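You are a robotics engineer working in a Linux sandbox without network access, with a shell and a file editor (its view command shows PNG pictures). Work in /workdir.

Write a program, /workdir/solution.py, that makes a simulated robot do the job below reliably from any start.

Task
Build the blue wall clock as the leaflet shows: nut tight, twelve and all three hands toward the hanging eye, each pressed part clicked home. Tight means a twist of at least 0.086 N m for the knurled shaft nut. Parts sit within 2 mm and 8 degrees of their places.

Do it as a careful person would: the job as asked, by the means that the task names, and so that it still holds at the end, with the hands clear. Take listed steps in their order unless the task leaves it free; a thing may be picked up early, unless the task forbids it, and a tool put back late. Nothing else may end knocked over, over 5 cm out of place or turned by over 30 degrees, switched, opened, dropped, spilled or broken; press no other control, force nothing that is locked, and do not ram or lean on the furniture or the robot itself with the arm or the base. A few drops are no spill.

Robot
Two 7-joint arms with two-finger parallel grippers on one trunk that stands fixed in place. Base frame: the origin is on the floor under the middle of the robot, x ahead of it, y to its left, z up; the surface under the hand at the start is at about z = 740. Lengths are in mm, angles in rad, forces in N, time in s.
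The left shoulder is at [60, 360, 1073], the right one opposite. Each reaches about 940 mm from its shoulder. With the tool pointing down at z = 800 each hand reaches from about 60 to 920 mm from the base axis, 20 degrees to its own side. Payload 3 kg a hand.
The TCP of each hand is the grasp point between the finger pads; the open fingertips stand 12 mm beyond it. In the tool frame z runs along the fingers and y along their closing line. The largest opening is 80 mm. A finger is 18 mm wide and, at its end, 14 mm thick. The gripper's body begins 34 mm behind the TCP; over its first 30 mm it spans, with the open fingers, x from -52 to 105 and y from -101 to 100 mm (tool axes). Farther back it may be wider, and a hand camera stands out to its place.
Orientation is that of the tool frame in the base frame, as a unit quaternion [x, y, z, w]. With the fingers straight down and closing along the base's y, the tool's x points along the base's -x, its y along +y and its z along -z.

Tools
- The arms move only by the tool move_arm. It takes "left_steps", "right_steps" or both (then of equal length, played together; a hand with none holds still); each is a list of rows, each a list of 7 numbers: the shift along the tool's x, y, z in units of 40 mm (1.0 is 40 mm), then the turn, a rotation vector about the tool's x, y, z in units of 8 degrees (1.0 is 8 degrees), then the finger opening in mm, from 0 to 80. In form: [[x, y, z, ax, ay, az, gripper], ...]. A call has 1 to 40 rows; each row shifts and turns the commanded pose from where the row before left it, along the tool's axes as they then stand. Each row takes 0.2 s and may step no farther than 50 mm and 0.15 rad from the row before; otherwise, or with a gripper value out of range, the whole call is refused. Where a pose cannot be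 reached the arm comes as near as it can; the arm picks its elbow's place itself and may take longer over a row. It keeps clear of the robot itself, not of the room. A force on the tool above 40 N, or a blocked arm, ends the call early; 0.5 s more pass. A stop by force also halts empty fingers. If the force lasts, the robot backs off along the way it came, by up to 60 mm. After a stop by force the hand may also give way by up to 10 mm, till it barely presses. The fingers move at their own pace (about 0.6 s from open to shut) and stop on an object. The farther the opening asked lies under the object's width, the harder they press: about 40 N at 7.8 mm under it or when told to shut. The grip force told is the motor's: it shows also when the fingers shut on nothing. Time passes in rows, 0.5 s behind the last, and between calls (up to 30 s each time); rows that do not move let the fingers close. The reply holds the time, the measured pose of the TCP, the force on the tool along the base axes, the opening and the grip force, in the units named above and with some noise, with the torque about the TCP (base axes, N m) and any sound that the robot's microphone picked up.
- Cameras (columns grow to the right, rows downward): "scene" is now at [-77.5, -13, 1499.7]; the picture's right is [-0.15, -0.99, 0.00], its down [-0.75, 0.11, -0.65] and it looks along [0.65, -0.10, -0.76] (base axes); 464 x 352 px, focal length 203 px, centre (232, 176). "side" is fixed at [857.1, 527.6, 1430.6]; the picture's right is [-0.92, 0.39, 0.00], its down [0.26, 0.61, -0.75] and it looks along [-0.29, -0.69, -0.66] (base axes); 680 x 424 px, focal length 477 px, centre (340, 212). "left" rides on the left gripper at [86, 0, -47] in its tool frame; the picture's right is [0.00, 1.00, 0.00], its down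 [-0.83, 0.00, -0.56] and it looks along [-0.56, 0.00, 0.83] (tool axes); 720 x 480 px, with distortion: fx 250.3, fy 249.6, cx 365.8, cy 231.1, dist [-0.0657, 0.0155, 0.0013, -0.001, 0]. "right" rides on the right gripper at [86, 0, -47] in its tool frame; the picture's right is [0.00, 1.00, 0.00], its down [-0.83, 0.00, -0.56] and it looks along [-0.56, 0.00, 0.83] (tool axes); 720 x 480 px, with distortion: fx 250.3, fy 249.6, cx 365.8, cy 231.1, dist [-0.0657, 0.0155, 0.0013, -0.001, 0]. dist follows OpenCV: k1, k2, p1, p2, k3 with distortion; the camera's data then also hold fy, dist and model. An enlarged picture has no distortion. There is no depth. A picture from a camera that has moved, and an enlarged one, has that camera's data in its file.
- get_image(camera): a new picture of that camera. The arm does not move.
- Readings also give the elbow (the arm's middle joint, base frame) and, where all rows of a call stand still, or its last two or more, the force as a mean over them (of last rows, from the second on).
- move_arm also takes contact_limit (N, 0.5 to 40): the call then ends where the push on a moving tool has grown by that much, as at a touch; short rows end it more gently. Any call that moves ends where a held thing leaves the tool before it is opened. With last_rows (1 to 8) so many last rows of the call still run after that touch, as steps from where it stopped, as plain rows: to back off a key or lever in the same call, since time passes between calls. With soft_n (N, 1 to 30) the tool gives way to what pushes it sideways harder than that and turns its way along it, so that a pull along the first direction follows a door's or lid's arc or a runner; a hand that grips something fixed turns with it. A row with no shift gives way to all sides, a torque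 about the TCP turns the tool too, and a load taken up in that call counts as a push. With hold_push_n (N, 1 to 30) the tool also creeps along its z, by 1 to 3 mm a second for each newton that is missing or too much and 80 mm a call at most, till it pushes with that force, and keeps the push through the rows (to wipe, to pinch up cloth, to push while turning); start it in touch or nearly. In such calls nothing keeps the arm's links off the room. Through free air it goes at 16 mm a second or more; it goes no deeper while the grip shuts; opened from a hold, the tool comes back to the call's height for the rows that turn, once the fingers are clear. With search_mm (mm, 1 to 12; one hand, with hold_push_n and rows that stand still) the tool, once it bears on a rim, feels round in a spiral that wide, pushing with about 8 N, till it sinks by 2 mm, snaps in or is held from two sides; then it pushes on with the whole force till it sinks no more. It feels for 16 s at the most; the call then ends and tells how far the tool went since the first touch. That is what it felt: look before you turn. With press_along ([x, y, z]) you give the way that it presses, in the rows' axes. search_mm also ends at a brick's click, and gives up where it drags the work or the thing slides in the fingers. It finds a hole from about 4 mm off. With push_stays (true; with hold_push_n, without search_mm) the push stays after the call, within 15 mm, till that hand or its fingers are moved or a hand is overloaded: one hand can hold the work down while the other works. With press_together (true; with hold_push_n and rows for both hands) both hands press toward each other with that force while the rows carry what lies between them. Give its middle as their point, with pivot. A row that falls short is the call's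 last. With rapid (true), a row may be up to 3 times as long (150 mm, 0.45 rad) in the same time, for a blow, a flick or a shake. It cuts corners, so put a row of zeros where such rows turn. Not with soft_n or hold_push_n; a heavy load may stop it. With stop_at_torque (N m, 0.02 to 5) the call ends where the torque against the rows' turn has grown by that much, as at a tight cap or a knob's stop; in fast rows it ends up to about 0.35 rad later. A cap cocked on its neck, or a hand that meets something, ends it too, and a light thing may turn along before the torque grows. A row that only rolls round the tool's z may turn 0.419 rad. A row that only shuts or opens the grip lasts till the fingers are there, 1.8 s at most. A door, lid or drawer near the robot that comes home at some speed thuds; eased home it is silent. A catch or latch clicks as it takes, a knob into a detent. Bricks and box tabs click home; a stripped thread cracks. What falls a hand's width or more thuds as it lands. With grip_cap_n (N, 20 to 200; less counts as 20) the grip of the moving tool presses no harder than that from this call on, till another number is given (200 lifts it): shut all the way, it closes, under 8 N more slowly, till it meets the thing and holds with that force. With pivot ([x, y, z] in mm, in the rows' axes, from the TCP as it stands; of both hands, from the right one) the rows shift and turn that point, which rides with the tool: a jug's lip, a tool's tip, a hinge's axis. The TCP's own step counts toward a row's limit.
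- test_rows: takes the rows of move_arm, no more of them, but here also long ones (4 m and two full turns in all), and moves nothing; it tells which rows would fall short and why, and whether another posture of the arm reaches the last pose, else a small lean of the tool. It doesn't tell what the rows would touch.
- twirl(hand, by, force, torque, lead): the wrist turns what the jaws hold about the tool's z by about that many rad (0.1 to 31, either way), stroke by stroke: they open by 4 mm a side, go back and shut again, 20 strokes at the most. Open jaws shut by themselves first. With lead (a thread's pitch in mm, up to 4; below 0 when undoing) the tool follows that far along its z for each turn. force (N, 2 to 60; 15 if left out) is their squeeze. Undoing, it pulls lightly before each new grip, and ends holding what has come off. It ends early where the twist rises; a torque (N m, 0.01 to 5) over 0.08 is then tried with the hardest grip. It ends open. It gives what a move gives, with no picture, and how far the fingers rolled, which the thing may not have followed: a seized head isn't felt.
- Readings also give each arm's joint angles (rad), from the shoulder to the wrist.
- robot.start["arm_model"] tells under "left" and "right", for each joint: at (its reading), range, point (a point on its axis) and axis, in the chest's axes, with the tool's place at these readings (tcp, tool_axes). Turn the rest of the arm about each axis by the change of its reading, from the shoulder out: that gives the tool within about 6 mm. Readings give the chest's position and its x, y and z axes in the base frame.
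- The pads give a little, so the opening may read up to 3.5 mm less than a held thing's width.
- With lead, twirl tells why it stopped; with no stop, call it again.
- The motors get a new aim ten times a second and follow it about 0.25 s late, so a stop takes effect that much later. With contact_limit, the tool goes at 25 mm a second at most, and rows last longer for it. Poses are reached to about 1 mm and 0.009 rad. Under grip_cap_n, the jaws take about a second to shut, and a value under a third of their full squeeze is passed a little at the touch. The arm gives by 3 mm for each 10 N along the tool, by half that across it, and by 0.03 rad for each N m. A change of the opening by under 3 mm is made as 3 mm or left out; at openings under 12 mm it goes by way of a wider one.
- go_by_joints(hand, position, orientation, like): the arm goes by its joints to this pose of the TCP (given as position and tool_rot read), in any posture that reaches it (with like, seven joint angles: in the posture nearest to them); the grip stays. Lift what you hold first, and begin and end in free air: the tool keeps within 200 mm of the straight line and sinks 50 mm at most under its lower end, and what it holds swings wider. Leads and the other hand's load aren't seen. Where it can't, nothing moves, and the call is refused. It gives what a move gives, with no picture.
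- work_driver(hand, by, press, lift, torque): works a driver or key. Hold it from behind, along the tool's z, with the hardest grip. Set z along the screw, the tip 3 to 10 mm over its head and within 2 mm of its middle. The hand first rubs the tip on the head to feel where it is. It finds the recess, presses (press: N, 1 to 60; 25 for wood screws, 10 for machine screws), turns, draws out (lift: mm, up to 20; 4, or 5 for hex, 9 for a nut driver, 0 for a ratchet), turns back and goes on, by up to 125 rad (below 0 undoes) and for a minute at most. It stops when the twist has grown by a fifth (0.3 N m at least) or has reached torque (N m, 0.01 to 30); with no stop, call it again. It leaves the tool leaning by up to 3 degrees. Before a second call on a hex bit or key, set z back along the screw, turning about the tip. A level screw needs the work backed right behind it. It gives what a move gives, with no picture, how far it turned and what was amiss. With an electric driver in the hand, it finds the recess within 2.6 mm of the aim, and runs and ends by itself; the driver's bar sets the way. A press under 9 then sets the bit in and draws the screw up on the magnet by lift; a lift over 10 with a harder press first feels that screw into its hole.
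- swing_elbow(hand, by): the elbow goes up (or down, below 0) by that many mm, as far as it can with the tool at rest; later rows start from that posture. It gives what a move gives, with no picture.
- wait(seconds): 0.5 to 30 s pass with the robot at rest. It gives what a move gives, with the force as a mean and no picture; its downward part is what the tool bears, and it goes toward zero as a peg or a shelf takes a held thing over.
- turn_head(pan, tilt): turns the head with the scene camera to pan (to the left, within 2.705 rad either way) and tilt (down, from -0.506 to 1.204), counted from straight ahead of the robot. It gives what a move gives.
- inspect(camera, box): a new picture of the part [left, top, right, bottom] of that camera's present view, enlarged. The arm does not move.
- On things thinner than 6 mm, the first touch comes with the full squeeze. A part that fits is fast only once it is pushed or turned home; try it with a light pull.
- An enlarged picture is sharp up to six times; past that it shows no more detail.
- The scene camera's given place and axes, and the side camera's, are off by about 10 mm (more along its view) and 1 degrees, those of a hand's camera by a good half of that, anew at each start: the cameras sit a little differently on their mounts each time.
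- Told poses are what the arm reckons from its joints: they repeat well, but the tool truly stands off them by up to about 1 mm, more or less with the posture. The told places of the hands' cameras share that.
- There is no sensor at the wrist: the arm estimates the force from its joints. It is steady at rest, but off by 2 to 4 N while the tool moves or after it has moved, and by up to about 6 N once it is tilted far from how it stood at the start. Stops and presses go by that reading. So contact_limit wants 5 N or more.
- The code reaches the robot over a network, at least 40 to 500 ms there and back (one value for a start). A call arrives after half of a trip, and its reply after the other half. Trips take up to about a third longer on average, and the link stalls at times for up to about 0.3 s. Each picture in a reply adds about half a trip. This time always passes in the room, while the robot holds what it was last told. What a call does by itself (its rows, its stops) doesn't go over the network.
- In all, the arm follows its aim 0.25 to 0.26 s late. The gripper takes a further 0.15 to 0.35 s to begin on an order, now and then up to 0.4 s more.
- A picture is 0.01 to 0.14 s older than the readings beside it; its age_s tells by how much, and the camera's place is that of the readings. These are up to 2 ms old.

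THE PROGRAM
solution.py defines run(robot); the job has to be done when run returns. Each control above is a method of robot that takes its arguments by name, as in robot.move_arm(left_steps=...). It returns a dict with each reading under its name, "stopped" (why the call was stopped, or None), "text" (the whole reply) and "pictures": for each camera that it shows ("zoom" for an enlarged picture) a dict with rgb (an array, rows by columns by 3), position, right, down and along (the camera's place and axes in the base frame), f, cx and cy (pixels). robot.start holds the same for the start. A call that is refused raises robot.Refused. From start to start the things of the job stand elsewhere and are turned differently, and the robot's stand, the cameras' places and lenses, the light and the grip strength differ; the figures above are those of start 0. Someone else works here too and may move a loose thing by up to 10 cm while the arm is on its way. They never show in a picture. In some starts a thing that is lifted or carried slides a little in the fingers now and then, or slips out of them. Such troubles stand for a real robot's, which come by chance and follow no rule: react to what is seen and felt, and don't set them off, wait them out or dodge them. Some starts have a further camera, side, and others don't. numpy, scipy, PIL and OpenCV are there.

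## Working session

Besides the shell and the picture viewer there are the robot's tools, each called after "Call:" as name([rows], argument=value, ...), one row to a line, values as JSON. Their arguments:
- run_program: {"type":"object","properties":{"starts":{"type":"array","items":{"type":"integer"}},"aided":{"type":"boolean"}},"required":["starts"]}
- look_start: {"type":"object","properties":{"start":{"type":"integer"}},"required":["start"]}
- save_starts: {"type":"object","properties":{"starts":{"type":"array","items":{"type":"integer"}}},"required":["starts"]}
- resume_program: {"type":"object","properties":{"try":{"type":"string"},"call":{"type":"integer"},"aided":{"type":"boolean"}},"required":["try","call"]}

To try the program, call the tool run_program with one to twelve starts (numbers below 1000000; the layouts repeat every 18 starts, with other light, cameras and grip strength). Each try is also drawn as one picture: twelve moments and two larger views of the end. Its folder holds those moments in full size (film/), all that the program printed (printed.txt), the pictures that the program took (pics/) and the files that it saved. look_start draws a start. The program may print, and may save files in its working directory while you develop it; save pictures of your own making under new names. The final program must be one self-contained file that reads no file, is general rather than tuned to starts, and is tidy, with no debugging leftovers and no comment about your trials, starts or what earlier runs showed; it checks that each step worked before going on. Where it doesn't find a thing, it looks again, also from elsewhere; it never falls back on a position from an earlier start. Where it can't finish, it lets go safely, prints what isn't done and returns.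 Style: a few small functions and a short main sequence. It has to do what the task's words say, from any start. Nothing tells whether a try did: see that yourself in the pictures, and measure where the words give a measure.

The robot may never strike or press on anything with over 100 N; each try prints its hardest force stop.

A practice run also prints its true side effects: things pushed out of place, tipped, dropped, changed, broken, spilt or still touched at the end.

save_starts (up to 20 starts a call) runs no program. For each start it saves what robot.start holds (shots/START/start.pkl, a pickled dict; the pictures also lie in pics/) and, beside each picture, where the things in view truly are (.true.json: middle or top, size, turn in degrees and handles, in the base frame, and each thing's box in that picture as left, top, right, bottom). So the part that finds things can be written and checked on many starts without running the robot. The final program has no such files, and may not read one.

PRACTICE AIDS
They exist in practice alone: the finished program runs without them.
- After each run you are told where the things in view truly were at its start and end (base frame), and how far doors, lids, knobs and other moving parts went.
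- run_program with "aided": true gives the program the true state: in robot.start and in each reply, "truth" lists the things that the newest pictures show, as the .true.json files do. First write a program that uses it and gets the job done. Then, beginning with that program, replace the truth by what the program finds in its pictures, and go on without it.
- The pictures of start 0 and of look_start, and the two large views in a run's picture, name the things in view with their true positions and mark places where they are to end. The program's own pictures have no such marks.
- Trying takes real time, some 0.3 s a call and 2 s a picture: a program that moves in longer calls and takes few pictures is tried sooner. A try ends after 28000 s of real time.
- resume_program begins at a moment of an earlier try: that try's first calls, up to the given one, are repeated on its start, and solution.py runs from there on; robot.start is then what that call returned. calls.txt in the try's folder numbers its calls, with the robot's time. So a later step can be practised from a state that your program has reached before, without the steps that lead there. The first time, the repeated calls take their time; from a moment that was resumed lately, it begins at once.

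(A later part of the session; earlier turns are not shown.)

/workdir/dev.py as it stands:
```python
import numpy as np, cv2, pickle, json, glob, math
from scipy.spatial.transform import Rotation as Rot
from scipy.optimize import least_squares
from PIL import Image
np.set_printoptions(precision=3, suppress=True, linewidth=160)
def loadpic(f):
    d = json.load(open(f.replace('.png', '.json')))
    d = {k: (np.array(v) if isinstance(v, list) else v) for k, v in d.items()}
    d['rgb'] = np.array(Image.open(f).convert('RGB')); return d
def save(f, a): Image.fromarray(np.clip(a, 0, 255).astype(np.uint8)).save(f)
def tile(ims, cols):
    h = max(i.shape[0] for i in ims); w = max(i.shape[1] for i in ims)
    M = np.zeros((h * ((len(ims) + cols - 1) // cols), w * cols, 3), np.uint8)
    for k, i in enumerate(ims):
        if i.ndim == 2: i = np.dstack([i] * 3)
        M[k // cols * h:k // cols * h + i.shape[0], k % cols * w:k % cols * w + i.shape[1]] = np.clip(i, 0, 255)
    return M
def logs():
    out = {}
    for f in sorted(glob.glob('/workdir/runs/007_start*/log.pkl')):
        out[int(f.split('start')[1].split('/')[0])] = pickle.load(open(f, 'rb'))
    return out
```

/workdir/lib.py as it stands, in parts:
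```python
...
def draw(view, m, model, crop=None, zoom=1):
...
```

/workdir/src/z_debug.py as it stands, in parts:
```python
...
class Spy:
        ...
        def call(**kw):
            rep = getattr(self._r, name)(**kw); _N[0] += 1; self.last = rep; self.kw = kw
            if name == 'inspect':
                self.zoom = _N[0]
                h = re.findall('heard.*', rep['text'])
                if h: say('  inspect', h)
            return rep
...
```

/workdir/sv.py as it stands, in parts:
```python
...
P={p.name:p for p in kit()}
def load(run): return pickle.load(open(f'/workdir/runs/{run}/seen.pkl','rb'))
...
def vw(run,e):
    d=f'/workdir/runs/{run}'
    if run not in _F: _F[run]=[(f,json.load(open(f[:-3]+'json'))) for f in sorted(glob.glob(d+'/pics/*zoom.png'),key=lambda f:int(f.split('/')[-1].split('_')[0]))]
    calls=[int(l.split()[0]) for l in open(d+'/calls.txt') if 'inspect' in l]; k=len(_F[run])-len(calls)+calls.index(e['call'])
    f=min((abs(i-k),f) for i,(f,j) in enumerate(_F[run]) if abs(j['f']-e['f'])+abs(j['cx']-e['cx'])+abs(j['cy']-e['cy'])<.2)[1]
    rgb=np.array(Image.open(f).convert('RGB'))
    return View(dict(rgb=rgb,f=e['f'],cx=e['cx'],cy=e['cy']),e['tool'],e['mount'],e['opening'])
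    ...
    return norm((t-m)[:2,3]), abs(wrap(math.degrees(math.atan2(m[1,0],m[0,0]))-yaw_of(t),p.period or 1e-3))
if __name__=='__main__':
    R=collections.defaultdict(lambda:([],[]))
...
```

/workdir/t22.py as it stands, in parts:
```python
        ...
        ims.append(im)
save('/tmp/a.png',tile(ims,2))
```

```bash
cd /workdir; cat > sh.py <<'E'
# sh.py RUN call[,call..] [width] -> /tmp/a.png : seen entries drawn
import sys
from sv import *
import lib
def show(run,calls,size=520,crop=60,raw=False):
    S=load(run); ims=[]
    for c in calls:
        e=[e for e in S if e['call']==c][-1]; v=vw(run,e)
        if raw or e['kind']=='wide':
            im=np.clip(v.rgb,0,255).astype(np.uint8); im=cv2.resize(im,None,fx=size/im.shape[1],fy=size/im.shape[1],interpolation=cv2.INTER_AREA)
        else: im=lib.draw(v,e['m'],P[e['name']].edges,crop,size)
        im=im.copy(); cv2.putText(im,f"{run[4:]} #{c} {e['name']} {e['agree']:.2f}",(4,14),0,.45,(255,255,0),1); ims.append(im)
    return ims
if __name__=='__main__':
    ims=[]; size=int(sys.argv[1]); cols=int(sys.argv[2])
    for a in sys.argv[3:]:
        run,cs=a.split(':'); raw=run.endswith('r'); run=run.rstrip('r'); run=run.replace('_','_start')
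        ims+=show(run,[int(c) for c in cs.split(',')],size,raw=raw)
    H=max(i.shape[0] for i in ims); W=max(i.shape[1] for i in ims); rows=-(-len(ims)//cols)
    out=np.zeros((rows*H,cols*W,3),np.uint8)
    for k,i in enumerate(ims): out[k//cols*H:k//cols*H+i.shape[0],k%cols*W:k%cols*W+i.shape[1]]=i
    Image.fromarray(out).save('/tmp/a.png')
E
python3 sh.py 480 3 016_4r:119,121 016_4:140,149,154,156; for s in 14 3 9 15 12; do echo "--- $s"; grep -B4 '^!!' runs/016_start$s/log.txt | cut -c1-170 | head -24; done
```

```text
--- 14
==== #113 build_in battery clock [714.63 141.28 739.96 | -79.6 -0.0 0.0]
==== #113 grab battery clock [714.63 141.28 739.96 | -79.6 -0.0 0.0]
  #114 t123.0 l [618.90 516.10 825.40 | 90.0 -0.1 -0.1] w62.4/62 g0 F 0.6 0.5 0.2 Mz 0.12  | 
see#115 grab battery [619.24 462.26 743.61 | 10.2 17.8 0.0] q0.42 moved [-1.50 0.34 -1.01 | 11.6 31.3 2.9] 2.6s
!! battery: it is not where it was
--
see#136 see_clock movement [714.47 141.07 744.62 | -79.6 -0.0 0.0] q0.92 moved [0.17 -0.20 0.36 | 0.0 -0.0 0.0] 2.4s
hand#137 battery [-3.24 0.72 -11.61 | -89.6 4.7 -0.0] q0.67 was [-3.27 0.72 -11.45 | -89.9 4.3 -0.0]
  #138 t150.6 l [700.50 138.90 791.30 | 10.2 0.1 -4.2] w48.1/0 g40 F 0.8 -0.2 -1.4 Mz -0.06  | 
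see#139 see_clock movement [713.60 140.67 744.62 | -81.2 -0.0 0.0] q0.18 moved [0.24 -0.92 0.00 | -1.6 0.0 -0.0] 1.8s
!! battery: the clock is not where it was
--
see#143 see_clock movement [714.49 141.23 744.34 | -79.7 -0.0 0.0] q0.94 moved [-0.15 0.05 -0.28 | -0.0 -0.0 -0.0] 1.5s
hand#144 battery [-3.17 0.75 -11.29 | -90.2 5.0 -0.1] q0.69 was [-3.24 0.72 -11.61 | -89.6 4.7 -0.0]
  #145 t155.7 l [700.20 138.70 791.40 | 10.7 0.2 -4.9] w48.3/0 g40 F 0.1 0.8 -0.7 Mz 0.19  | 
see#146 see_clock movement [713.60 141.22 744.86 | -79.4 -0.0 0.0] q0.25 moved [-0.15 -0.88 0.52 | 0.3 0.0 0.0] 1.6s
!! battery: the clock is not where it was
--
see#150 see_clock movement [714.37 141.47 744.67 | -79.6 -0.0 0.0] q0.93 moved [-0.26 -0.08 0.33 | 0.0 -0.0 0.0] 2.2s
hand#151 battery [-3.14 0.82 -11.11 | -90.6 5.1 -0.1] q0.69 was [-3.17 0.75 -11.29 | -90.2 5.0 -0.1]
  #152 t160.8 l [699.50 139.30 791.00 | 10.6 0.1 -4.9] w48.3/0 g41 F 0.2 0.3 -0.9 Mz 0.02  | 
see#153 see_clock movement [713.67 141.10 744.87 | -79.7 -0.0 0.0] q0.22 moved [0.24 -0.75 0.21 | -0.0 -0.0 -0.0] 3.1s
!! battery: the clock is not where it was
--
--- 3
  #126 t110.5 l [306.10 295.80 764.70 | 7.5 0.2 0.0] w12.7/0 g31 F 0.5 1.1 0.6 Mz 0.06  | 
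  #127 t111.5 l [306.00 295.50 799.10 | 7.5 0.2 0.0] w12.7/0 g31 F -0.2 0.9 -1.1 Mz -0.01  | 
==== #127 insert battery clock [558.11 8.31 740.11 | -94.0 0.0 0.0]
  #128 t113.1 l [307.70 295.00 835.30 | 7.5 -0.1 -0.2] w12.7/0 g31 F -0.3 0.2 -0.7 Mz -0.02  | left hand out of reach, approached as far as the arm can: row 1 (row 1: joi
!! battery: the left arm did not get through
--
see#237 seek movement [768.92 57.08 744.74 | 142.3 -0.0 0.0] q0.27 moved [3.61 -2.74 0.10 | 12.3 -0.0 0.0] 1.6s
  #238 t218.1 l [611.40 35.60 1010.80 | -0.4 14.8 -0.0] w6.5/7 g0 F -0.5 0.9 0.3 Mz 0.13  | 
likely#239 movement r130 []
likely#240 movement r330 []
!! dial: the movement is not to be seen
--
see#274 seek movement [752.75 95.59 744.67 | -91.7 0.0 0.0] q0.19 moved [-4.74 -3.62 0.03 | -11.7 0.0 -0.0] 1.4s
  #275 t248.8 l [611.30 36.20 1010.60 | 0.0 14.8 0.0] w12.5/12 g0 F -0.5 1.4 -0.6 Mz -0.06  | 
likely#276 movement r130 []
likely#277 movement r330 []
!! dial: the movement is not to be seen
--
see#309 seek movement [759.32 88.03 744.54 | -88.2 -0.0 0.0] q0.20 moved [3.84 1.53 -0.09 | -8.2 -0.0 0.0] 1.5s
  #310 t279.3 l [611.00 36.20 1011.30 | -0.1 14.7 0.1] w18.5/18 g0 F 0.5 1.3 -0.5 Mz 0.09  | 
likely#311 movement r130 []
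likely#312 movement r330 []
!! dial: the movement is not to be seen
--
--- 9
  #161 t150.1 l [425.10 376.80 783.00 | -97.2 -9.4 0.1] w23.8/24 g0 F 0.4 1.0 -0.5 Mz -0.14  | 
see#162 grab battery [426.90 392.29 748.19 | -96.9 -2.9 0.0] q0.78 moved [-2.08 0.65 1.31 | -0.1 6.3 -0.0] 2.4s
  #163 t151.2 l [424.70 376.70 771.30 | -97.1 -9.3 0.2] w23.8/24 g0 F -0.8 0.8 0.7 Mz -0.09  | 
  #164 t153.1 l [424.60 376.60 762.40 | -97.3 -9.2 0.3] w23.8/24 g0 F 0.5 0.5 2.0 Mz -0.13 contact=8 | stopped in row 5 (left hand): the force on the tool changed by as m
!! battery: the fingers do not get down beside it
--
see#171 grab battery [432.18 389.16 741.93 | -97.9 -0.5 0.0] q0.51 moved [0.61 3.86 0.23 | 0.2 3.4 0.0] 2.1s
  #172 t163.6 l [425.80 391.80 766.60 | -8.0 -0.0 -3.9] w61.8/62 g0 F 0.8 0.1 0.6 Mz -0.08  | 
  #173 t164.4 l [425.90 392.00 765.50 | -8.0 -0.0 -3.9] w61.8/62 g0 F 0.7 -0.3 -0.7 Mz -0.07  | 
  #174 t166.2 l [426.10 392.90 755.60 | -7.9 -0.0 -3.9] w61.8/62 g0 F -1.2 0.4 2.8 Mz -0.22 contact=8 | stopped in row 5 (left hand): the force on the tool changed by as 
!! battery: the fingers do not get down beside it
--
likely#312 movement r330 [(0.15, 1085, 40), (0.14, 1080, 19), (0.14, 1035, -108), (0.13, 900, -28)]
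see#313 seek movement [906.60 -26.40 744.83 | -116.0 -0.0 0.0] q0.13 moved [-4.03 4.60 -0.21 | -6.0 -0.0 -0.0] 4.7s
see#314 seek movement [1083.70 40.57 744.85 | -139.7 -0.0 -0.0] q0.13 moved [1.18 -1.24 -0.19 | 0.3 -0.0 0.0] 1.7s
see#315 seek movement [1075.25 15.01 744.98 | 171.9 -0.0 0.0] q0.26 moved [3.82 6.05 -0.07 | 11.9 -0.0 0.0] 1.9s
!! dial: the movement is not to be seen
--
likely#375 movement r330 []
  #376 t393.2 l [605.60 26.30 1010.80 | 0.2 15.1 -0.1] w12.5/12 g0 F -0.4 0.3 0.2 Mz -0.11  | 
likely#377 movement r130 []
likely#378 movement r330 []
!! dial: the movement is not to be seen
--
--- 15
  #96 t92.7 l [427.00 -2.10 778.50 | -47.4 -0.3 -0.1] w6.7/0 g37 F 1.0 -1.9 -2.2 Mz -0.07  | 
  #97 t93.8 l [426.90 -2.10 813.70 | -47.4 -0.3 -0.1] w6.7/0 g36 F 2.4 -0.2 0.0 Mz -0.08  | 
==== #97 insert movement clock [626.03 -45.44 740.53 | -87.9 -0.0 0.0]
  #98 t95.3 l [507.10 -15.90 849.90 | -30.9 0.1 0.2] w0.0/0 g29 F 1.0 -0.7 -0.1 Mz -0.06  | stopped in row 4 (left hand): the held thing left the tool; the commanded pose
!! movement: the left arm did not get through
--
  #101 t99.0 l [506.90 -16.00 884.60 | -30.9 -0.0 0.3] w5.9/6 g0 F 0.5 -0.9 0.8 Mz -0.03  | 
==== #101 grab movement clock [626.03 -45.44 740.53 | -87.9 -0.0 0.0]
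  #102 t100.4 l [468.60 -48.50 836.00 | -47.5 0.2 -0.1] w23.9/24 g0 F 0.2 -0.7 0.1 Mz 0.03  | 
see#103 grab movement [427.89 6.19 739.03 | -130.2 -0.0 0.0] q0.12 moved [-6.89 -6.60 -0.43 | 7.4 -0.0 0.0] 3.1s
!! movement: it is not where it was
--
see#274 seek movement [702.98 -32.32 744.66 | -156.3 0.0 0.0] q0.19 moved [-5.04 -4.68 0.24 | -6.3 0.0 -0.0] 3.4s
see#275 seek movement [802.25 54.44 744.36 | 48.4 0.0 -0.0] q0.08 moved [-3.42 4.59 -0.06 | -1.6 0.0 0.0] 2.0s
see#276 seek movement [806.97 -33.17 744.20 | 114.2 0.0 -0.0] q0.08 moved [6.08 1.09 -0.22 | -5.8 0.0 0.0] 2.0s
likely#277 movement r330 []
!! dial: the movement is not to be seen
--
see#315 seek movement [798.62 59.15 744.65 | -27.0 0.0 0.0] q0.10 moved [-0.02 -5.18 0.23 | 13.0 0.0 0.0] 2.6s
see#316 seek movement [700.54 -35.00 744.88 | -138.3 0.0 0.0] q0.13 moved [-1.58 -3.58 0.46 | 11.7 0.0 -0.0] 2.0s
see#317 seek movement [805.15 -52.08 745.04 | -145.5 0.0 0.0] q0.08 moved [-0.27 3.09 0.62 | -5.5 0.0 0.0] 2.0s
likely#318 movement r330 []
!! dial: the movement is not to be seen
--
--- 12
see#235 seek movement [750.04 176.70 744.34 | 153.0 0.0 0.0] q0.20 moved [-3.97 -0.32 -0.37 | 13.0 0.0 0.0] 2.2s
  #236 t295.8 l [649.90 112.00 1010.10 | -0.2 14.9 -0.0] w6.5/7 g0 F -1.6 -1.0 1.1 Mz -0.26  | 
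likely#237 movement r130 []
likely#238 movement r330 []
!! dial: the movement is not to be seen
--
see#274 seek movement [751.61 117.53 744.79 | 148.9 0.0 0.0] q0.19 moved [-7.46 2.05 0.08 | -11.1 0.0 -0.0] 2.3s
  #275 t340.1 l [650.10 114.10 1010.40 | 0.1 14.9 0.0] w12.3/12 g0 F -0.8 -0.3 1.1 Mz -0.45  | 
likely#276 movement r130 []
likely#277 movement r330 []
!! dial: the movement is not to be seen
--
see#313 seek movement [737.75 51.79 744.48 | -112.9 0.0 0.0] q0.33 moved [1.63 6.33 -0.24 | -12.9 0.0 -0.0] 2.5s
  #314 t384.5 l [651.10 115.70 1010.00 | 0.4 14.8 0.0] w18.4/18 g0 F -0.4 -0.2 2.1 Mz -0.37  | 
likely#315 movement r130 []
likely#316 movement r330 []
!! dial: the movement is not to be seen
--
see#352 seek movement [743.58 45.93 745.07 | 13.8 -0.0 -0.0] q0.19 moved [6.23 4.57 0.36 | -6.2 -0.0 0.0] 2.4s
  #353 t428.1 l [650.70 113.80 1010.30 | 0.1 14.7 0.0] w24.3/24 g0 F -0.9 -0.6 0.6 Mz -0.42  | 
likely#354 movement r130 []
likely#355 movement r330 []
!! dial: the movement is not to be seen
--
```

View /tmp/a.png

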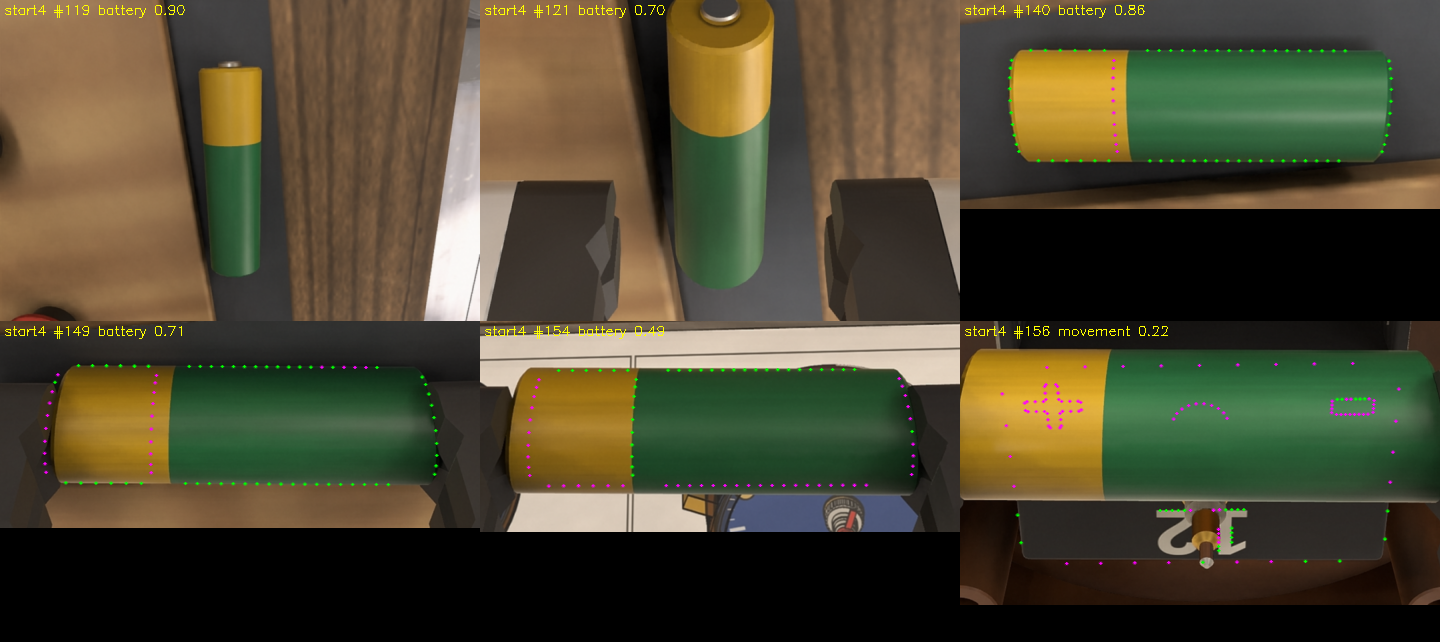

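```bash
cd /workdir; sed -n '/build_in movement/,/build_in battery/p' runs/016_start15/log.txt | cut -c1-330 | sed -n 12,50p; grep '#128' runs/016_start3/log.txt; grep -h "heard" runs/016*/log.txt | grep -o 'heard.*' | sort | uniq -c
```

```text
  #94 t91.1 l [427.20 -2.50 769.90 | -47.4 -0.3 -0.1] w6.7/0 g37 F 0.4 -0.9 1.1 Mz 0.07  | 
   grabbed [427.26 -3.34 739.46 | -137.6 0.0 0.0] cost 52 left
hand#95 movement [0.50 0.03 -30.17 | -90.1 0.2 -1.4] q0.65 was [0.50 -0.46 -30.44 | -90.2 0.1 -0.3]
  #96 t92.7 l [427.00 -2.10 778.50 | -47.4 -0.3 -0.1] w6.7/0 g37 F 1.0 -1.9 -2.2 Mz -0.07  | 
  #97 t93.8 l [426.90 -2.10 813.70 | -47.4 -0.3 -0.1] w6.7/0 g36 F 2.4 -0.2 0.0 Mz -0.08  | 
==== #97 insert movement clock [626.03 -45.44 740.53 | -87.9 -0.0 0.0]
  #98 t95.3 l [507.10 -15.90 849.90 | -30.9 0.1 0.2] w0.0/0 g29 F 1.0 -0.7 -0.1 Mz -0.06  | stopped in row 4 (left hand): the held thing left the tool; the commanded pose is now the measured one
!! movement: the left arm did not get through
  #99 t96.2 l [507.10 -15.90 849.90 | -30.9 -0.0 0.3] w0.0/0 g29 F 1.1 -0.2 0.1 Mz -0.06  | 
  #100 t97.9 l [507.10 -15.90 849.90 | -30.9 -0.0 0.3] w5.9/6 g0 F 1.1 -0.1 0.3 Mz -0.08  | 
  #101 t99.0 l [506.90 -16.00 884.60 | -30.9 -0.0 0.3] w5.9/6 g0 F 0.5 -0.9 0.8 Mz -0.03  | 
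==== #101 grab movement clock [626.03 -45.44 740.53 | -87.9 -0.0 0.0]
  #102 t100.4 l [468.60 -48.50 836.00 | -47.5 0.2 -0.1] w23.9/24 g0 F 0.2 -0.7 0.1 Mz 0.03  | 
see#103 grab movement [427.89 6.19 739.03 | -130.2 -0.0 0.0] q0.12 moved [-6.89 -6.60 -0.43 | 7.4 -0.0 0.0] 3.1s
!! movement: it is not where it was
  #104 t101.7 l [468.70 -48.40 835.90 | -47.4 0.2 -0.1] w23.9/24 g0 F 0.2 -0.5 0.0 Mz 0.02  | 
  #105 t103.3 l [468.70 -48.40 835.90 | -47.4 0.2 -0.1] w30.1/30 g0 F 0.2 -0.5 0.1 Mz 0.02  | 
  #106 t104.4 l [468.80 -47.70 870.20 | -47.4 0.2 -0.1] w30.1/30 g0 F 0.8 -1.4 0.5 Mz 0.0  | 
  #107 t106.8 l [426.90 -3.20 1010.80 | -0.2 14.8 -0.0] w30.1/30 g0 F 1.6 -1.9 -0.4 Mz 0.0  | 
likely#108 movement r130 [(0.18, 437, 29), (0.17, 451, 32), (0.14, 463, 47), (0.13, 442, -3)]
see#109 seek movement [436.98 29.99 739.12 | -110.2 -0.0 0.0] q0.95 moved [-0.21 -0.37 -0.34 | -0.2 -0.0 0.0] 3.6s
==== #109 grab movement clock [626.03 -45.44 740.53 | -87.9 -0.0 0.0]
  #110 t110.2 l [494.10 8.20 835.10 | -20.0 0.0 0.2] w23.9/24 g0 F 1.2 0.7 3.1 Mz 0.14  | 
see#111 grab movement [436.25 30.18 739.72 | -110.2 -0.0 -0.0] q0.92 moved [0.07 -0.76 0.60 | 0.0 0.0 0.0] 1.9s
  #112 t112.1 l [435.90 31.30 793.30 | -19.9 -0.2 -0.3] w23.9/24 g0 F 1.5 -0.4 0.5 Mz 0.04  | 
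see#113 grab movement [436.15 30.23 739.60 | -110.2 -0.0 0.0] q0.81 moved [-0.01 -0.11 -0.12 | 0.0 -0.0 0.0] 1.7s
  #114 t113.3 l [436.40 29.40 782.40 | -20.4 -0.2 -0.3] w23.9/24 g0 F 0.6 -0.3 1.0 Mz 0.11  | 
  #115 t114.1 l [436.20 29.90 782.20 | -20.4 -0.1 -0.3] w23.9/24 g0 F 0.7 -0.3 0.9 Mz 0.14  | 
  #116 t115.8 l [436.10 30.10 770.30 | -20.5 -0.2 -0.3] w23.9/24 g0 F 1.0 -1.2 0.8 Mz 0.08 contact=8 | 
  #117 t117.9 l [436.10 30.20 770.40 | -20.5 -0.2 -0.3] w6.7/0 g37 F 0.9 -1.1 1.2 Mz 0.09 grip_ca=200.0 | 
  #118 t119.2 l [436.10 30.20 770.40 | -20.5 -0.2 -0.3] w6.7/0 g37 F 1.0 -1.2 1.2 Mz 0.11  | 
   grabbed [436.28 30.16 739.49 | -110.2 0.0 0.0] cost 254 left
hand#119 movement [0.06 0.13 -30.84 | -89.6 0.3 -0.9] q0.85 was [0.08 0.20 -30.91 | -89.7 0.3 -0.2]
  #120 t120.8 l [436.10 30.20 779.10 | -20.4 -0.1 -0.3] w6.7/0 g37 F 1.1 0.2 -0.5 Mz 0.02  | 
  #121 t121.8 l [436.90 30.60 814.20 | -20.4 -0.1 -0.3] w6.7/0 g37 F 0.5 -1.1 0.7 Mz 0.01  | 
==== #121 insert movement clock [626.03 -45.44 740.53 | -87.9 -0.0 0.0]
  #122 t124.2 l [680.50 -43.70 868.70 | 1.9 0.1 -0.1] w6.7/0 g36 F 0.7 -0.7 -1.1 Mz 0.05  | 
see#123 see_clock case [625.91 -44.37 739.34 | -87.8 -0.0 0.0] q0.73 moved [-1.07 -0.08 -1.19 | 0.0 -0.0 0.0] 2.4s
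hand#124 movement [0.04 0.06 -30.87 | -89.5 0.1 -1.1] q0.91 was [0.06 0.13 -30.84 | -89.6 0.3 -0.9]
  #128 t113.1 l [307.70 295.00 835.30 | 7.5 -0.1 -0.2] w12.7/0 g31 F -0.3 0.2 -0.7 Mz -0.02  | left hand out of reach, approached as far as the arm can: row 1 (row 1: joint 4 at its end (1 is at the shoulder); short by 6.0 mm and 0.0 rad)
     10 heard: snap
```

```bash
cd /workdir; sed -n '/insert battery/,/!! dial/p' runs/016_start12/log.txt | cut -c1-150 | sed 's/ Mz [-0-9.]*//; s/stopped in row.*/STOP/' | head -120 | grep -v 'seek\|likely'
```

```text
==== #127 insert battery clock [592.53 97.35 740.17 | -76.5 -0.0 0.0]
  #128 t157.3 r [589.70 150.90 838.90 | 104.1 -0.4 0.2] w12.7/0 g43 F -1.1 0.7 0.3  | 
see#129 see_clock movement [592.74 96.99 744.75 | -76.6 -0.0 0.0] q0.93 moved [0.40 0.12 0.28 | -0.1 -0.0 -0.0] 4.4s
hand#130 battery [-15.74 0.04 -8.85 | -179.9 0.9 0.0] q0.63 was [-15.76 -0.04 -8.77 | 179.6 -0.0 0.0]
  #131 t159.9 r [571.00 108.00 788.20 | 103.5 -0.2 -0.1] w12.7/0 g43 F 0.6 0.8 1.9  | 
see#132 see_clock movement [592.67 97.20 744.84 | -76.6 -0.0 -0.0] q0.86 moved [-0.22 -0.01 0.09 | 0.0 -0.0 0.0] 2.9s
  #133 t161.4 r [571.30 108.00 782.30 | 102.9 -0.2 -0.1] w12.7/0 g43 F 0.9 0.5 1.2  | 
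   off after settle [0.01 -0.23 20.05 | -0.4 1.1 0.1]
  #134 t164.0 r [571.40 108.60 774.50 | 102.9 -0.2 -0.1] w12.7/0 g43 F 0.9 -0.6 0.9 contact=6 | STOP
   off after lower [-0.55 0.01 12.25 | -0.4 1.1 0.1]
  #135 t165.0 r [571.00 108.10 774.40 | 103.1 -0.3 -0.0] w12.7/0 g43 F 0.5 1.2 0.5  | 
  #136 t166.8 r [571.10 107.90 774.40 | 102.9 -0.2 -0.1] w18.8/19 g0 F 0.8 -0.2 0.4  | 
  #137 t168.0 r [571.10 108.10 809.40 | 102.9 -0.2 -0.1] w18.8/19 g0 F 0.1 0.6 -1.0  | 
==== #137 push_home battery clock [592.72 96.97 740.74 | -76.6 -0.0 -0.0]
  #138 t171.6 r [652.30 111.10 840.70 | 13.7 0.0 -0.3] w0.0/0 g33 F -2.0 1.4 -0.3  | 
see#139 see_clock movement [592.86 96.32 744.40 | -76.3 -0.0 0.0] q0.93 moved [0.66 -0.01 -0.64 | 0.3 -0.0 0.0] 3.0s
  #140 t173.8 r [572.10 92.20 796.90 | 13.3 -0.1 0.2] w0.0/0 g33 F 1.1 0.5 -0.4  | 
  #141 t174.8 r [573.80 91.20 784.90 | 13.2 -0.1 0.2] w0.0/0 g33 F 0.5 1.2 0.4  | 
  #142 t175.8 r [572.50 91.40 784.60 | 13.3 -0.1 0.2] w0.0/0 g34 F 0.5 1.0 0.3  | 
  #143 t178.1 r [573.50 91.80 778.30 | 13.2 -0.1 0.2] w0.0/0 g33 F 1.3 0.3 0.2 contact=6 | STOP
   tips after lower [-0.23 -1.65 13.60 | 89.5 -0.1 0.2]
  #144 t179.1 r [573.40 92.00 778.30 | 13.2 -0.2 0.3] w0.0/0 g33 F 2.2 0.0 3.4  | 
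  #145 t180.1 r [573.50 91.90 778.20 | 13.2 -0.2 0.3] w0.0/0 g33 F -0.3 0.4 7.1  | 
  #146 t181.1 r [573.60 91.80 776.60 | 13.2 -0.3 0.3] w0.0/0 g33 F 0.6 0.2 9.7  | 
  #147 t182.1 r [573.30 91.60 773.30 | 13.3 -0.3 0.3] w0.0/0 g33 F 0.3 2.1 7.7  | heard: snap
   tips after press [-0.10 -1.87 8.60 | 89.7 -0.3 0.3]
  #148 t183.1 r [573.30 91.60 773.30 | 13.3 -0.3 0.3] w0.0/0 g34 F 0.5 2.1 7.7  | 
  #149 t184.1 r [573.30 91.60 773.30 | 13.3 -0.3 0.3] w0.0/0 g33 F 1.5 3.2 4.6  | 
  #150 t185.1 r [573.30 91.60 773.30 | 13.3 -0.1 0.2] w0.0/0 g33 F -0.5 1.2 3.7  | 
  #151 t186.3 r [573.00 91.70 808.00 | 13.3 -0.1 0.2] w0.0/0 g33 F 1.9 0.6 -1.0  | 
==== #151 check battery clock [592.86 96.32 740.10 | -76.3 -0.0 0.0]
see#152 see_clock movement [593.12 96.14 744.85 | -76.3 -0.0 0.0] q0.85 moved [0.24 0.20 0.44 | 0.0 -0.0 0.0] 2.8s
see#153 check battery [575.32 90.89 753.93 | -76.7 0.5 0.0] q0.40 moved [0.89 -0.33 -1.21 | -0.4 0.5 -0.0] 3.3s
   check z 0.79
==== #153 build_in rubber washer clock [593.12 96.14 740.55 | -76.3 -0.0 0.0]
==== #153 grab rubber washer clock [593.12 96.14 740.55 | -76.3 -0.0 0.0]
  #154 t192.1 r [420.60 -520.80 1079.80 | 0.1 -0.2 0.1] w0.0/0 g33 F -0.8 -0.6 0.8  | 
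  #155 t194.9 l [475.80 282.40 821.70 | -15.1 0.2 -0.0] w29.6/30 g0 F -0.7 0.8 1.6  | 
see#156 grab rubber washer [418.16 298.25 758.39 | -15.0 0.0 0.0] q0.81 moved [-0.95 -0.28 0.94 | 0.0 0.0 0.0] 3.3s
  #157 t197.0 l [418.10 298.20 792.10 | -15.1 -0.3 0.2] w29.6/30 g0 F 0.0 0.2 0.8  | 
see#158 grab rubber washer [418.36 298.17 759.08 | -15.0 -0.0 0.0] q1.00 moved [0.22 -0.02 0.69 | -0.0 -0.0 0.0] 2.4s
  #159 t198.5 l [418.50 298.40 783.50 | -15.1 -0.3 0.2] w29.6/30 g0 F -0.1 -0.8 1.3  | 
  #160 t199.5 l [418.60 298.50 781.90 | -15.1 -0.3 0.2] w29.6/30 g0 F -0.3 0.5 1.3  | 
  #161 t200.5 l [417.50 298.40 782.00 | -15.1 -0.3 0.2] w29.6/30 g0 F -0.5 0.4 2.0  | 
  #162 t202.3 l [417.60 298.70 769.50 | -15.1 -0.3 0.2] w29.6/30 g0 F -1.4 0.5 1.8 contact=8 | 
  #163 t204.8 l [417.60 298.70 769.60 | -15.1 -0.3 0.2] w21.1/0 g20 F -1.5 0.5 1.8 grip_ca=20 | 
  #164 t206.2 l [417.60 298.70 769.60 | -15.1 -0.3 0.2] w21.1/0 g21 F -1.5 0.7 1.9  | 
   grabbed [418.05 298.28 759.39 | -15.0 0.0 0.0] cost 58 left
hand#165 rubber washer [0.50 0.03 -9.81 | 0.1 0.2 -0.1] q0.92 was [0.48 -0.31 -10.22 | 0.1 0.3 -0.2]
  #166 t208.1 l [417.80 298.50 778.90 | -15.1 -0.3 0.2] w21.1/0 g21 F -0.6 -0.5 0.9  | 
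  #167 t209.3 l [417.10 298.90 813.50 | -15.1 -0.2 0.1] w21.1/0 g20 F 0.6 1.3 0.0  | 
==== #167 insert rubber washer clock [593.12 96.14 740.55 | -76.3 -0.0 0.0]
  #168 t212.3 l [647.20 70.70 840.90 | -31.1 -0.2 0.1] w21.1/0 g20 F -0.2 -0.4 0.9  | 
see#169 see_clock movement [592.54 96.30 744.66 | -76.2 -0.0 0.0] q0.90 moved [-0.30 -0.52 -0.18 | 0.1 -0.0 0.0] 3.1s
hand#170 rubber washer [0.52 -0.07 -9.84 | 0.1 0.2 -0.0] q0.84 was [0.50 0.03 -9.81 | 0.1 0.2 -0.1]
  #171 t214.8 l [592.60 97.30 800.30 | -31.4 0.3 -0.1] w21.1/0 g21 F -1.6 0.9 1.7  | 
see#172 see_clock movement [592.34 96.57 745.15 | -76.1 -0.0 -0.0] q0.75 moved [-0.30 -0.13 0.48 | 0.1 -0.0 0.0] 4.3s
  #173 t216.4 l [591.70 96.20 794.10 | -31.4 -0.2 0.3] w21.1/0 g21 F -1.3 0.7 1.3  | 
  #174 t217.4 l [591.80 97.20 794.20 | -31.4 -0.2 0.3] w21.1/0 g21 F -0.5 0.3 0.4  | 
   off after settle [-0.54 -0.13 21.92 | 44.8 0.1 0.3]
  #175 t221.6 l [592.30 97.20 774.60 | -31.4 -0.1 0.1] w21.1/0 g21 F -0.1 0.1 2.3 contact=6 | STOP
   off after lower [-0.42 0.33 2.32 | 44.8 0.2 0.1]
  #176 t222.6 l [592.30 97.20 774.60 | -31.4 -0.0 0.3] w21.1/0 g20 F -0.1 0.3 2.2  | 
  #177 t224.4 l [592.30 97.20 774.60 | -31.4 -0.2 0.3] w27.0/27 g0 F -0.1 -0.2 2.1  | 
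  #178 t225.6 l [591.90 97.20 809.40 | -31.4 -0.2 0.3] w27.0/27 g0 F -0.5 0.6 0.9  | 
==== #178 check rubber washer clock [592.51 96.40 740.65 | -76.2 -0.0 0.0]
see#179 see_clock movement [592.58 96.55 745.12 | -76.2 -0.0 0.0] q0.69 moved [-0.13 0.10 0.17 | 0.0 -0.0 -0.0] 2.1s
see#180 check rubber washer [593.08 96.83 762.55 | -76.2 -0.0 0.0] q0.69 moved [-0.14 0.56 -2.07 | -0.0 -0.0 -0.0] 2.6s
   check z -0.07
==== #180 check rubber washer clock [592.58 96.55 740.82 | -76.2 -0.0 0.0]
see#181 see_clock movement [592.53 96.64 745.36 | -76.2 -0.0 0.0] q0.67 moved [-0.10 -0.02 0.24 | -0.0 -0.0 -0.0] 2.5s
see#182 check rubber washer [593.09 96.82 762.57 | -76.2 -0.0 0.0] q0.69 moved [-0.05 0.59 -2.28 | -0.0 -0.0 -0.0] 2.2s
   check z -0.28
==== #182 build_in dial clock [592.53 96.64 741.06 | -76.2 -0.0 0.0]
==== #182 grab dial clock [592.53 96.64 741.06 | -76.2 -0.0 0.0]
  #183 t230.1 l [652.60 306.30 866.90 | -12.3 -0.3 0.0] w14.1/14 g0 F -0.4 0.6 1.1  | 
see#184 grab dial [609.68 313.64 753.53 | -72.2 -0.0 0.0] q1.00 moved [0.43 -0.53 0.49 | -0.0 -0.0 -0.0] 2.5s
  #185 t232.4 l [623.00 375.50 798.90 | -12.4 0.2 -0.1] w14.1/14 g0 F 0.0 -0.1 0.3  | 
see#186 grab dial [609.35 313.83 754.04 | -72.2 -0.0 -0.0] q0.97 moved [-0.28 -0.26 0.51 | -0.0 -0.0 -0.0] 1.4s
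  #187 t234.0 l [622.50 375.10 788.00 | -12.4 0.2 -0.1] w14.1/14 g0 F -1.3 0.5 1.4  | 
  #188 t235.8 l [622.70 375.20 775.40 | -12.4 0.2 -0.1] w14.1/14 g0 F -1.7 0.0 0.5 contact=8 | 
  #189 t238.0 l [622.80 375.30 775.60 | -12.4 0.2 -0.1] w1.1/0 g43 F -1.4 0.1 0.9 grip_ca=200.0 | 
  #190 t239.6 l [622.80 375.30 775.60 | -12.4 0.2 -0.1] w1.1/0 g43 F -1.5 0.2 0.6  | 
   grabbed [609.58 313.63 753.79 | -72.2 0.0 0.0] cost 39 left
hand#191 dial [0.38 -62.90 -21.68 | -59.9 -0.0 0.4] q0.92 was [0.41 -63.02 -21.97 | -59.8 0.0 0.3]
  #192 t241.4 l [622.30 375.20 784.10 | -12.4 0.2 -0.0] w1.1/0 g43 F -1.3 0.7 0.0  | 
  #193 t242.6 l [622.50 375.40 819.50 | -12.4 0.2 -0.0] w1.1/0 g43 F -1.3 -0.3 -0.5  | 
==== #193 insert dial clock [592.53 96.64 741.06 | -76.2 -0.0 0.0]
  #194 t245.6 l [652.80 83.00 841.00 | -16.1 -0.3 0.0] w1.1/0 g43 F -1.0 1.1 -0.3  | 
see#195 see_clock movement [592.29 96.00 744.71 | -76.2 -0.0 0.0] q0.88 moved [0.56 -0.38 -0.64 | -0.1 0.0 -0.0] 2.8s
hand#196 dial [0.34 -62.79 -21.95 | -59.9 0.2 0.5] q0.93 was [0.38 -62.90 -21.68 | -59.9 -0.0 0.4]
  #197 t248.3 l [609.80 157.10 813.80 | -16.0 0.1 -0.0] w1.1/0 g43 F -0.8 0.2 -0.5  | 
  #198 t249.3 l [609.50 155.90 807.20 | -16.6 0.1 0.1] w1.1/0 g43 F -0.8 0.2 0.7  | 
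   off after settle [0.23 -0.46 19.03 | -0.3 0.3 0.5]
  #199 t252.8 l [609.70 157.00 786.80 | -16.6 0.1 -0.1] w1.1/0 g43 F 0.6 0.8 3.9 contact=6 | 
   off after lower [-0.71 -0.03 -1.12 | -0.3 0.1 0.4]
  #200 t253.9 l [609.70 157.10 786.60 | -16.6 0.1 -0.2] w1.1/0 g43 F 1.3 0.9 3.9  | 
  #201 t255.7 l [609.60 155.90 785.70 | -16.4 0.3 0.3] w6.5/7 g0 F 0.3 0.4 0.1  | 
  #202 t256.9 l [609.20 156.60 820.80 | -16.4 0.2 0.3] w6.5/7 g0 F 0.3 0.4 0.0  | 
==== #202 check dial clock [592.29 96.00 740.41 | -76.2 -0.0 0.0]
see#203 see_clock movement [593.66 94.84 745.91 | -79.7 -0.0 0.0] q0.09 moved [1.45 1.05 1.20 | -3.5 -0.0 -0.0] 1.8s
  #204 t259.2 l [650.20 82.80 840.90 | -16.4 -0.2 0.0] w6.5/7 g0 F 0.0 0.3 2.3  | 
see#205 see_clock movement [592.68 96.30 745.12 | -75.6 -0.0 0.0] q0.10 moved [-0.20 0.45 0.41 | 0.6 -0.0 0.0] 2.0s
  #206 t262.3 l [593.10 95.90 1010.60 | -0.2 14.9 0.1] w6.5/7 g0 F -1.2 0.1 2.3  | 
  #215 t270.6 l [461.80 95.30 1010.10 | 0.0 15.3 0.1] w6.5/7 g0 F -2.1 -1.5 0.0  | 
  #222 t278.3 l [592.80 317.20 1010.60 | -0.1 14.9 0.1] w6.5/7 g0 F -1.8 0.4 1.9  | 
```

```bash
cd /workdir; grep -H 'battery \[' runs/016*/log.txt | grep 'see#\|hand#' | sed 's/runs.016_start//; s/.log.txt//' | cut -c1-90 | awk -F: '{c[$1]++; if (c[$1]<9) print}'
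```

```text
12:see#32 seek battery [373.99 272.26 751.55 | 107.6 -10.1 0.0] q0.86 moved [0.67 -1.24 0.
12:see#117 grab battery [375.07 272.50 755.70 | 109.1 -6.3 -0.0] q0.88 moved [0.63 -1.10 4
12:see#119 grab battery [375.33 271.97 755.91 | 108.9 -3.4 -0.0] q0.82 moved [-0.55 -0.07 
12:hand#125 battery [-15.76 -0.04 -8.77 | 179.6 -0.0 0.0] q0.47 was [-15.78 -0.32 -9.10 | 
12:hand#130 battery [-15.74 0.04 -8.85 | -179.9 0.9 0.0] q0.63 was [-15.76 -0.04 -8.77 | 1
12:see#153 check battery [575.32 90.89 753.93 | -76.7 0.5 0.0] q0.40 moved [0.89 -0.33 -1.
14:see#29 seek battery [620.45 461.91 744.95 | -0.2 -13.8 -0.0] q0.56 moved [-0.50 0.08 -6
14:see#115 grab battery [619.24 462.26 743.61 | 10.2 17.8 0.0] q0.42 moved [-1.50 0.34 -1.
14:see#121 seek battery [605.14 459.74 744.60 | -175.8 -11.5 0.0] q0.92 moved [1.49 0.93 -
14:see#123 grab battery [603.96 459.88 746.65 | -176.8 -4.6 0.0] q0.69 moved [1.55 -0.23 1
14:see#125 grab battery [603.99 460.19 747.77 | -176.2 -0.4 0.0] q0.79 moved [0.05 -0.30 1
14:hand#132 battery [-3.27 0.72 -11.45 | -89.9 4.3 -0.0] q0.53 was [-3.23 1.07 -11.33 | -8
14:hand#137 battery [-3.24 0.72 -11.61 | -89.6 4.7 -0.0] q0.67 was [-3.27 0.72 -11.45 | -8
14:hand#144 battery [-3.17 0.75 -11.29 | -90.2 5.0 -0.1] q0.69 was [-3.24 0.72 -11.61 | -8
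15:see#30 seek battery [560.40 322.85 743.99 | 40.2 2.5 0.0] q0.82 moved [2.23 1.73 -7.01 
15:see#153 grab battery [560.34 322.34 746.12 | 39.5 -1.0 -0.0] q0.82 moved [-0.46 -0.35 2
15:see#155 grab battery [557.98 320.27 747.40 | 39.7 -2.8 -0.0] q0.96 moved [-3.12 -0.10 1
15:hand#160 battery [15.32 -0.16 -8.33 | -0.1 -1.5 -0.2] q0.79 was [15.33 -0.20 -8.30 | -0
15:hand#165 battery [15.31 -0.16 -8.42 | 0.0 -1.9 -0.2] q0.83 was [15.32 -0.16 -8.33 | -0.
15:see#188 check battery [606.51 -45.62 755.91 | -87.8 0.1 0.0] q0.56 moved [0.55 -1.15 0.
3:see#30 seek battery [347.69 279.26 753.40 | 99.4 -20.8 0.0] q0.24 moved [-2.78 -1.96 2.4
3:see#31 seek battery [336.44 315.82 753.10 | -81.0 16.6 0.0] q0.45 moved [0.34 -5.83 2.10
3:see#32 seek battery [327.05 298.85 746.36 | -8.8 -32.2 0.0] q0.52 moved [3.01 -4.55 -4.6
3:see#35 seek battery [321.32 297.63 746.59 | 7.3 0.0 -0.0] q0.86 moved [0.70 0.86 -4.41 |
3:see#118 grab battery [320.85 297.43 746.95 | 7.2 0.4 0.0] q0.85 moved [-0.50 -0.14 0.36 
3:see#120 grab battery [318.67 296.79 747.72 | 7.0 -2.6 0.0] q1.00 moved [-2.25 -0.36 0.76
3:hand#125 battery [15.21 0.01 -8.79 | -0.4 -2.4 -0.1] q0.90 was [15.22 -0.36 -9.33 | -0.7
3:hand#133 battery [15.20 0.04 -8.86 | -0.2 -2.7 -0.1] q0.83 was [15.21 0.01 -8.79 | -0.4 
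4:see#31 seek battery [402.46 151.90 744.46 | -97.9 2.2 0.0] q0.56 moved [1.46 -2.08 -6.54
4:see#119 grab battery [404.16 153.12 747.05 | -96.7 -6.6 0.0] q0.90 moved [-1.54 1.52 2.5
4:see#121 grab battery [404.18 153.81 747.36 | -96.6 -2.2 0.0] q0.70 moved [-0.65 -0.06 0.
4:see#130 grab battery [404.17 153.09 747.49 | -96.6 -7.3 0.0] q0.88 moved [0.18 0.06 0.70
4:see#132 grab battery [404.23 153.75 747.73 | -96.5 -3.1 0.0] q0.64 moved [-0.63 -0.02 0.
4:see#140 grab battery [404.21 151.93 746.98 | -97.0 -0.7 0.0] q0.86 moved [1.20 0.20 -0.4
4:see#142 grab battery [404.55 151.98 747.66 | -98.5 -1.1 0.0] q0.79 moved [-0.09 0.34 0.6
4:hand#149 battery [2.26 -0.32 -10.40 | -90.8 0.1 -0.2] q0.71 was [2.31 -0.26 -11.34 | -90
9:see#30 seek battery [564.90 55.42 755.07 | -108.8 31.1 0.0] q0.12 moved [0.40 -0.07 4.07
9:see#31 seek battery [573.68 29.36 752.54 | 152.0 29.0 0.0] q0.10 moved [0.46 4.34 1.54 |
9:see#32 seek battery [546.20 29.55 757.71 | 17.4 31.7 0.0] q0.13 moved [2.11 -4.73 6.71 |
9:see#36 seek battery [427.16 389.83 746.62 | -95.9 -3.3 0.0] q0.65 moved [0.78 -1.83 -4.3
9:see#160 grab battery [425.99 390.12 747.23 | -96.8 -9.2 0.0] q0.73 moved [-0.13 -1.20 0.
9:see#162 grab battery [426.90 392.29 748.19 | -96.9 -2.9 0.0] q0.78 moved [-2.08 0.65 1.3
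9:see#169 grab battery [428.44 390.30 741.66 | -98.1 -3.9 0.0] q0.62 moved [-0.86 2.40 -5.
9:see#171 grab battery [432.18 389.16 741.93 | -97.9 -0.5 0.0] q0.51 moved [0.61 3.86 0.23
```

```bash
cd /workdir; python3 sh.py 360 4 016_12:32,117,119,153 016_14:29,123,125,132 016_9:160,162,169,171 016_15:30,153,155,188
```

```text
(no output)
```

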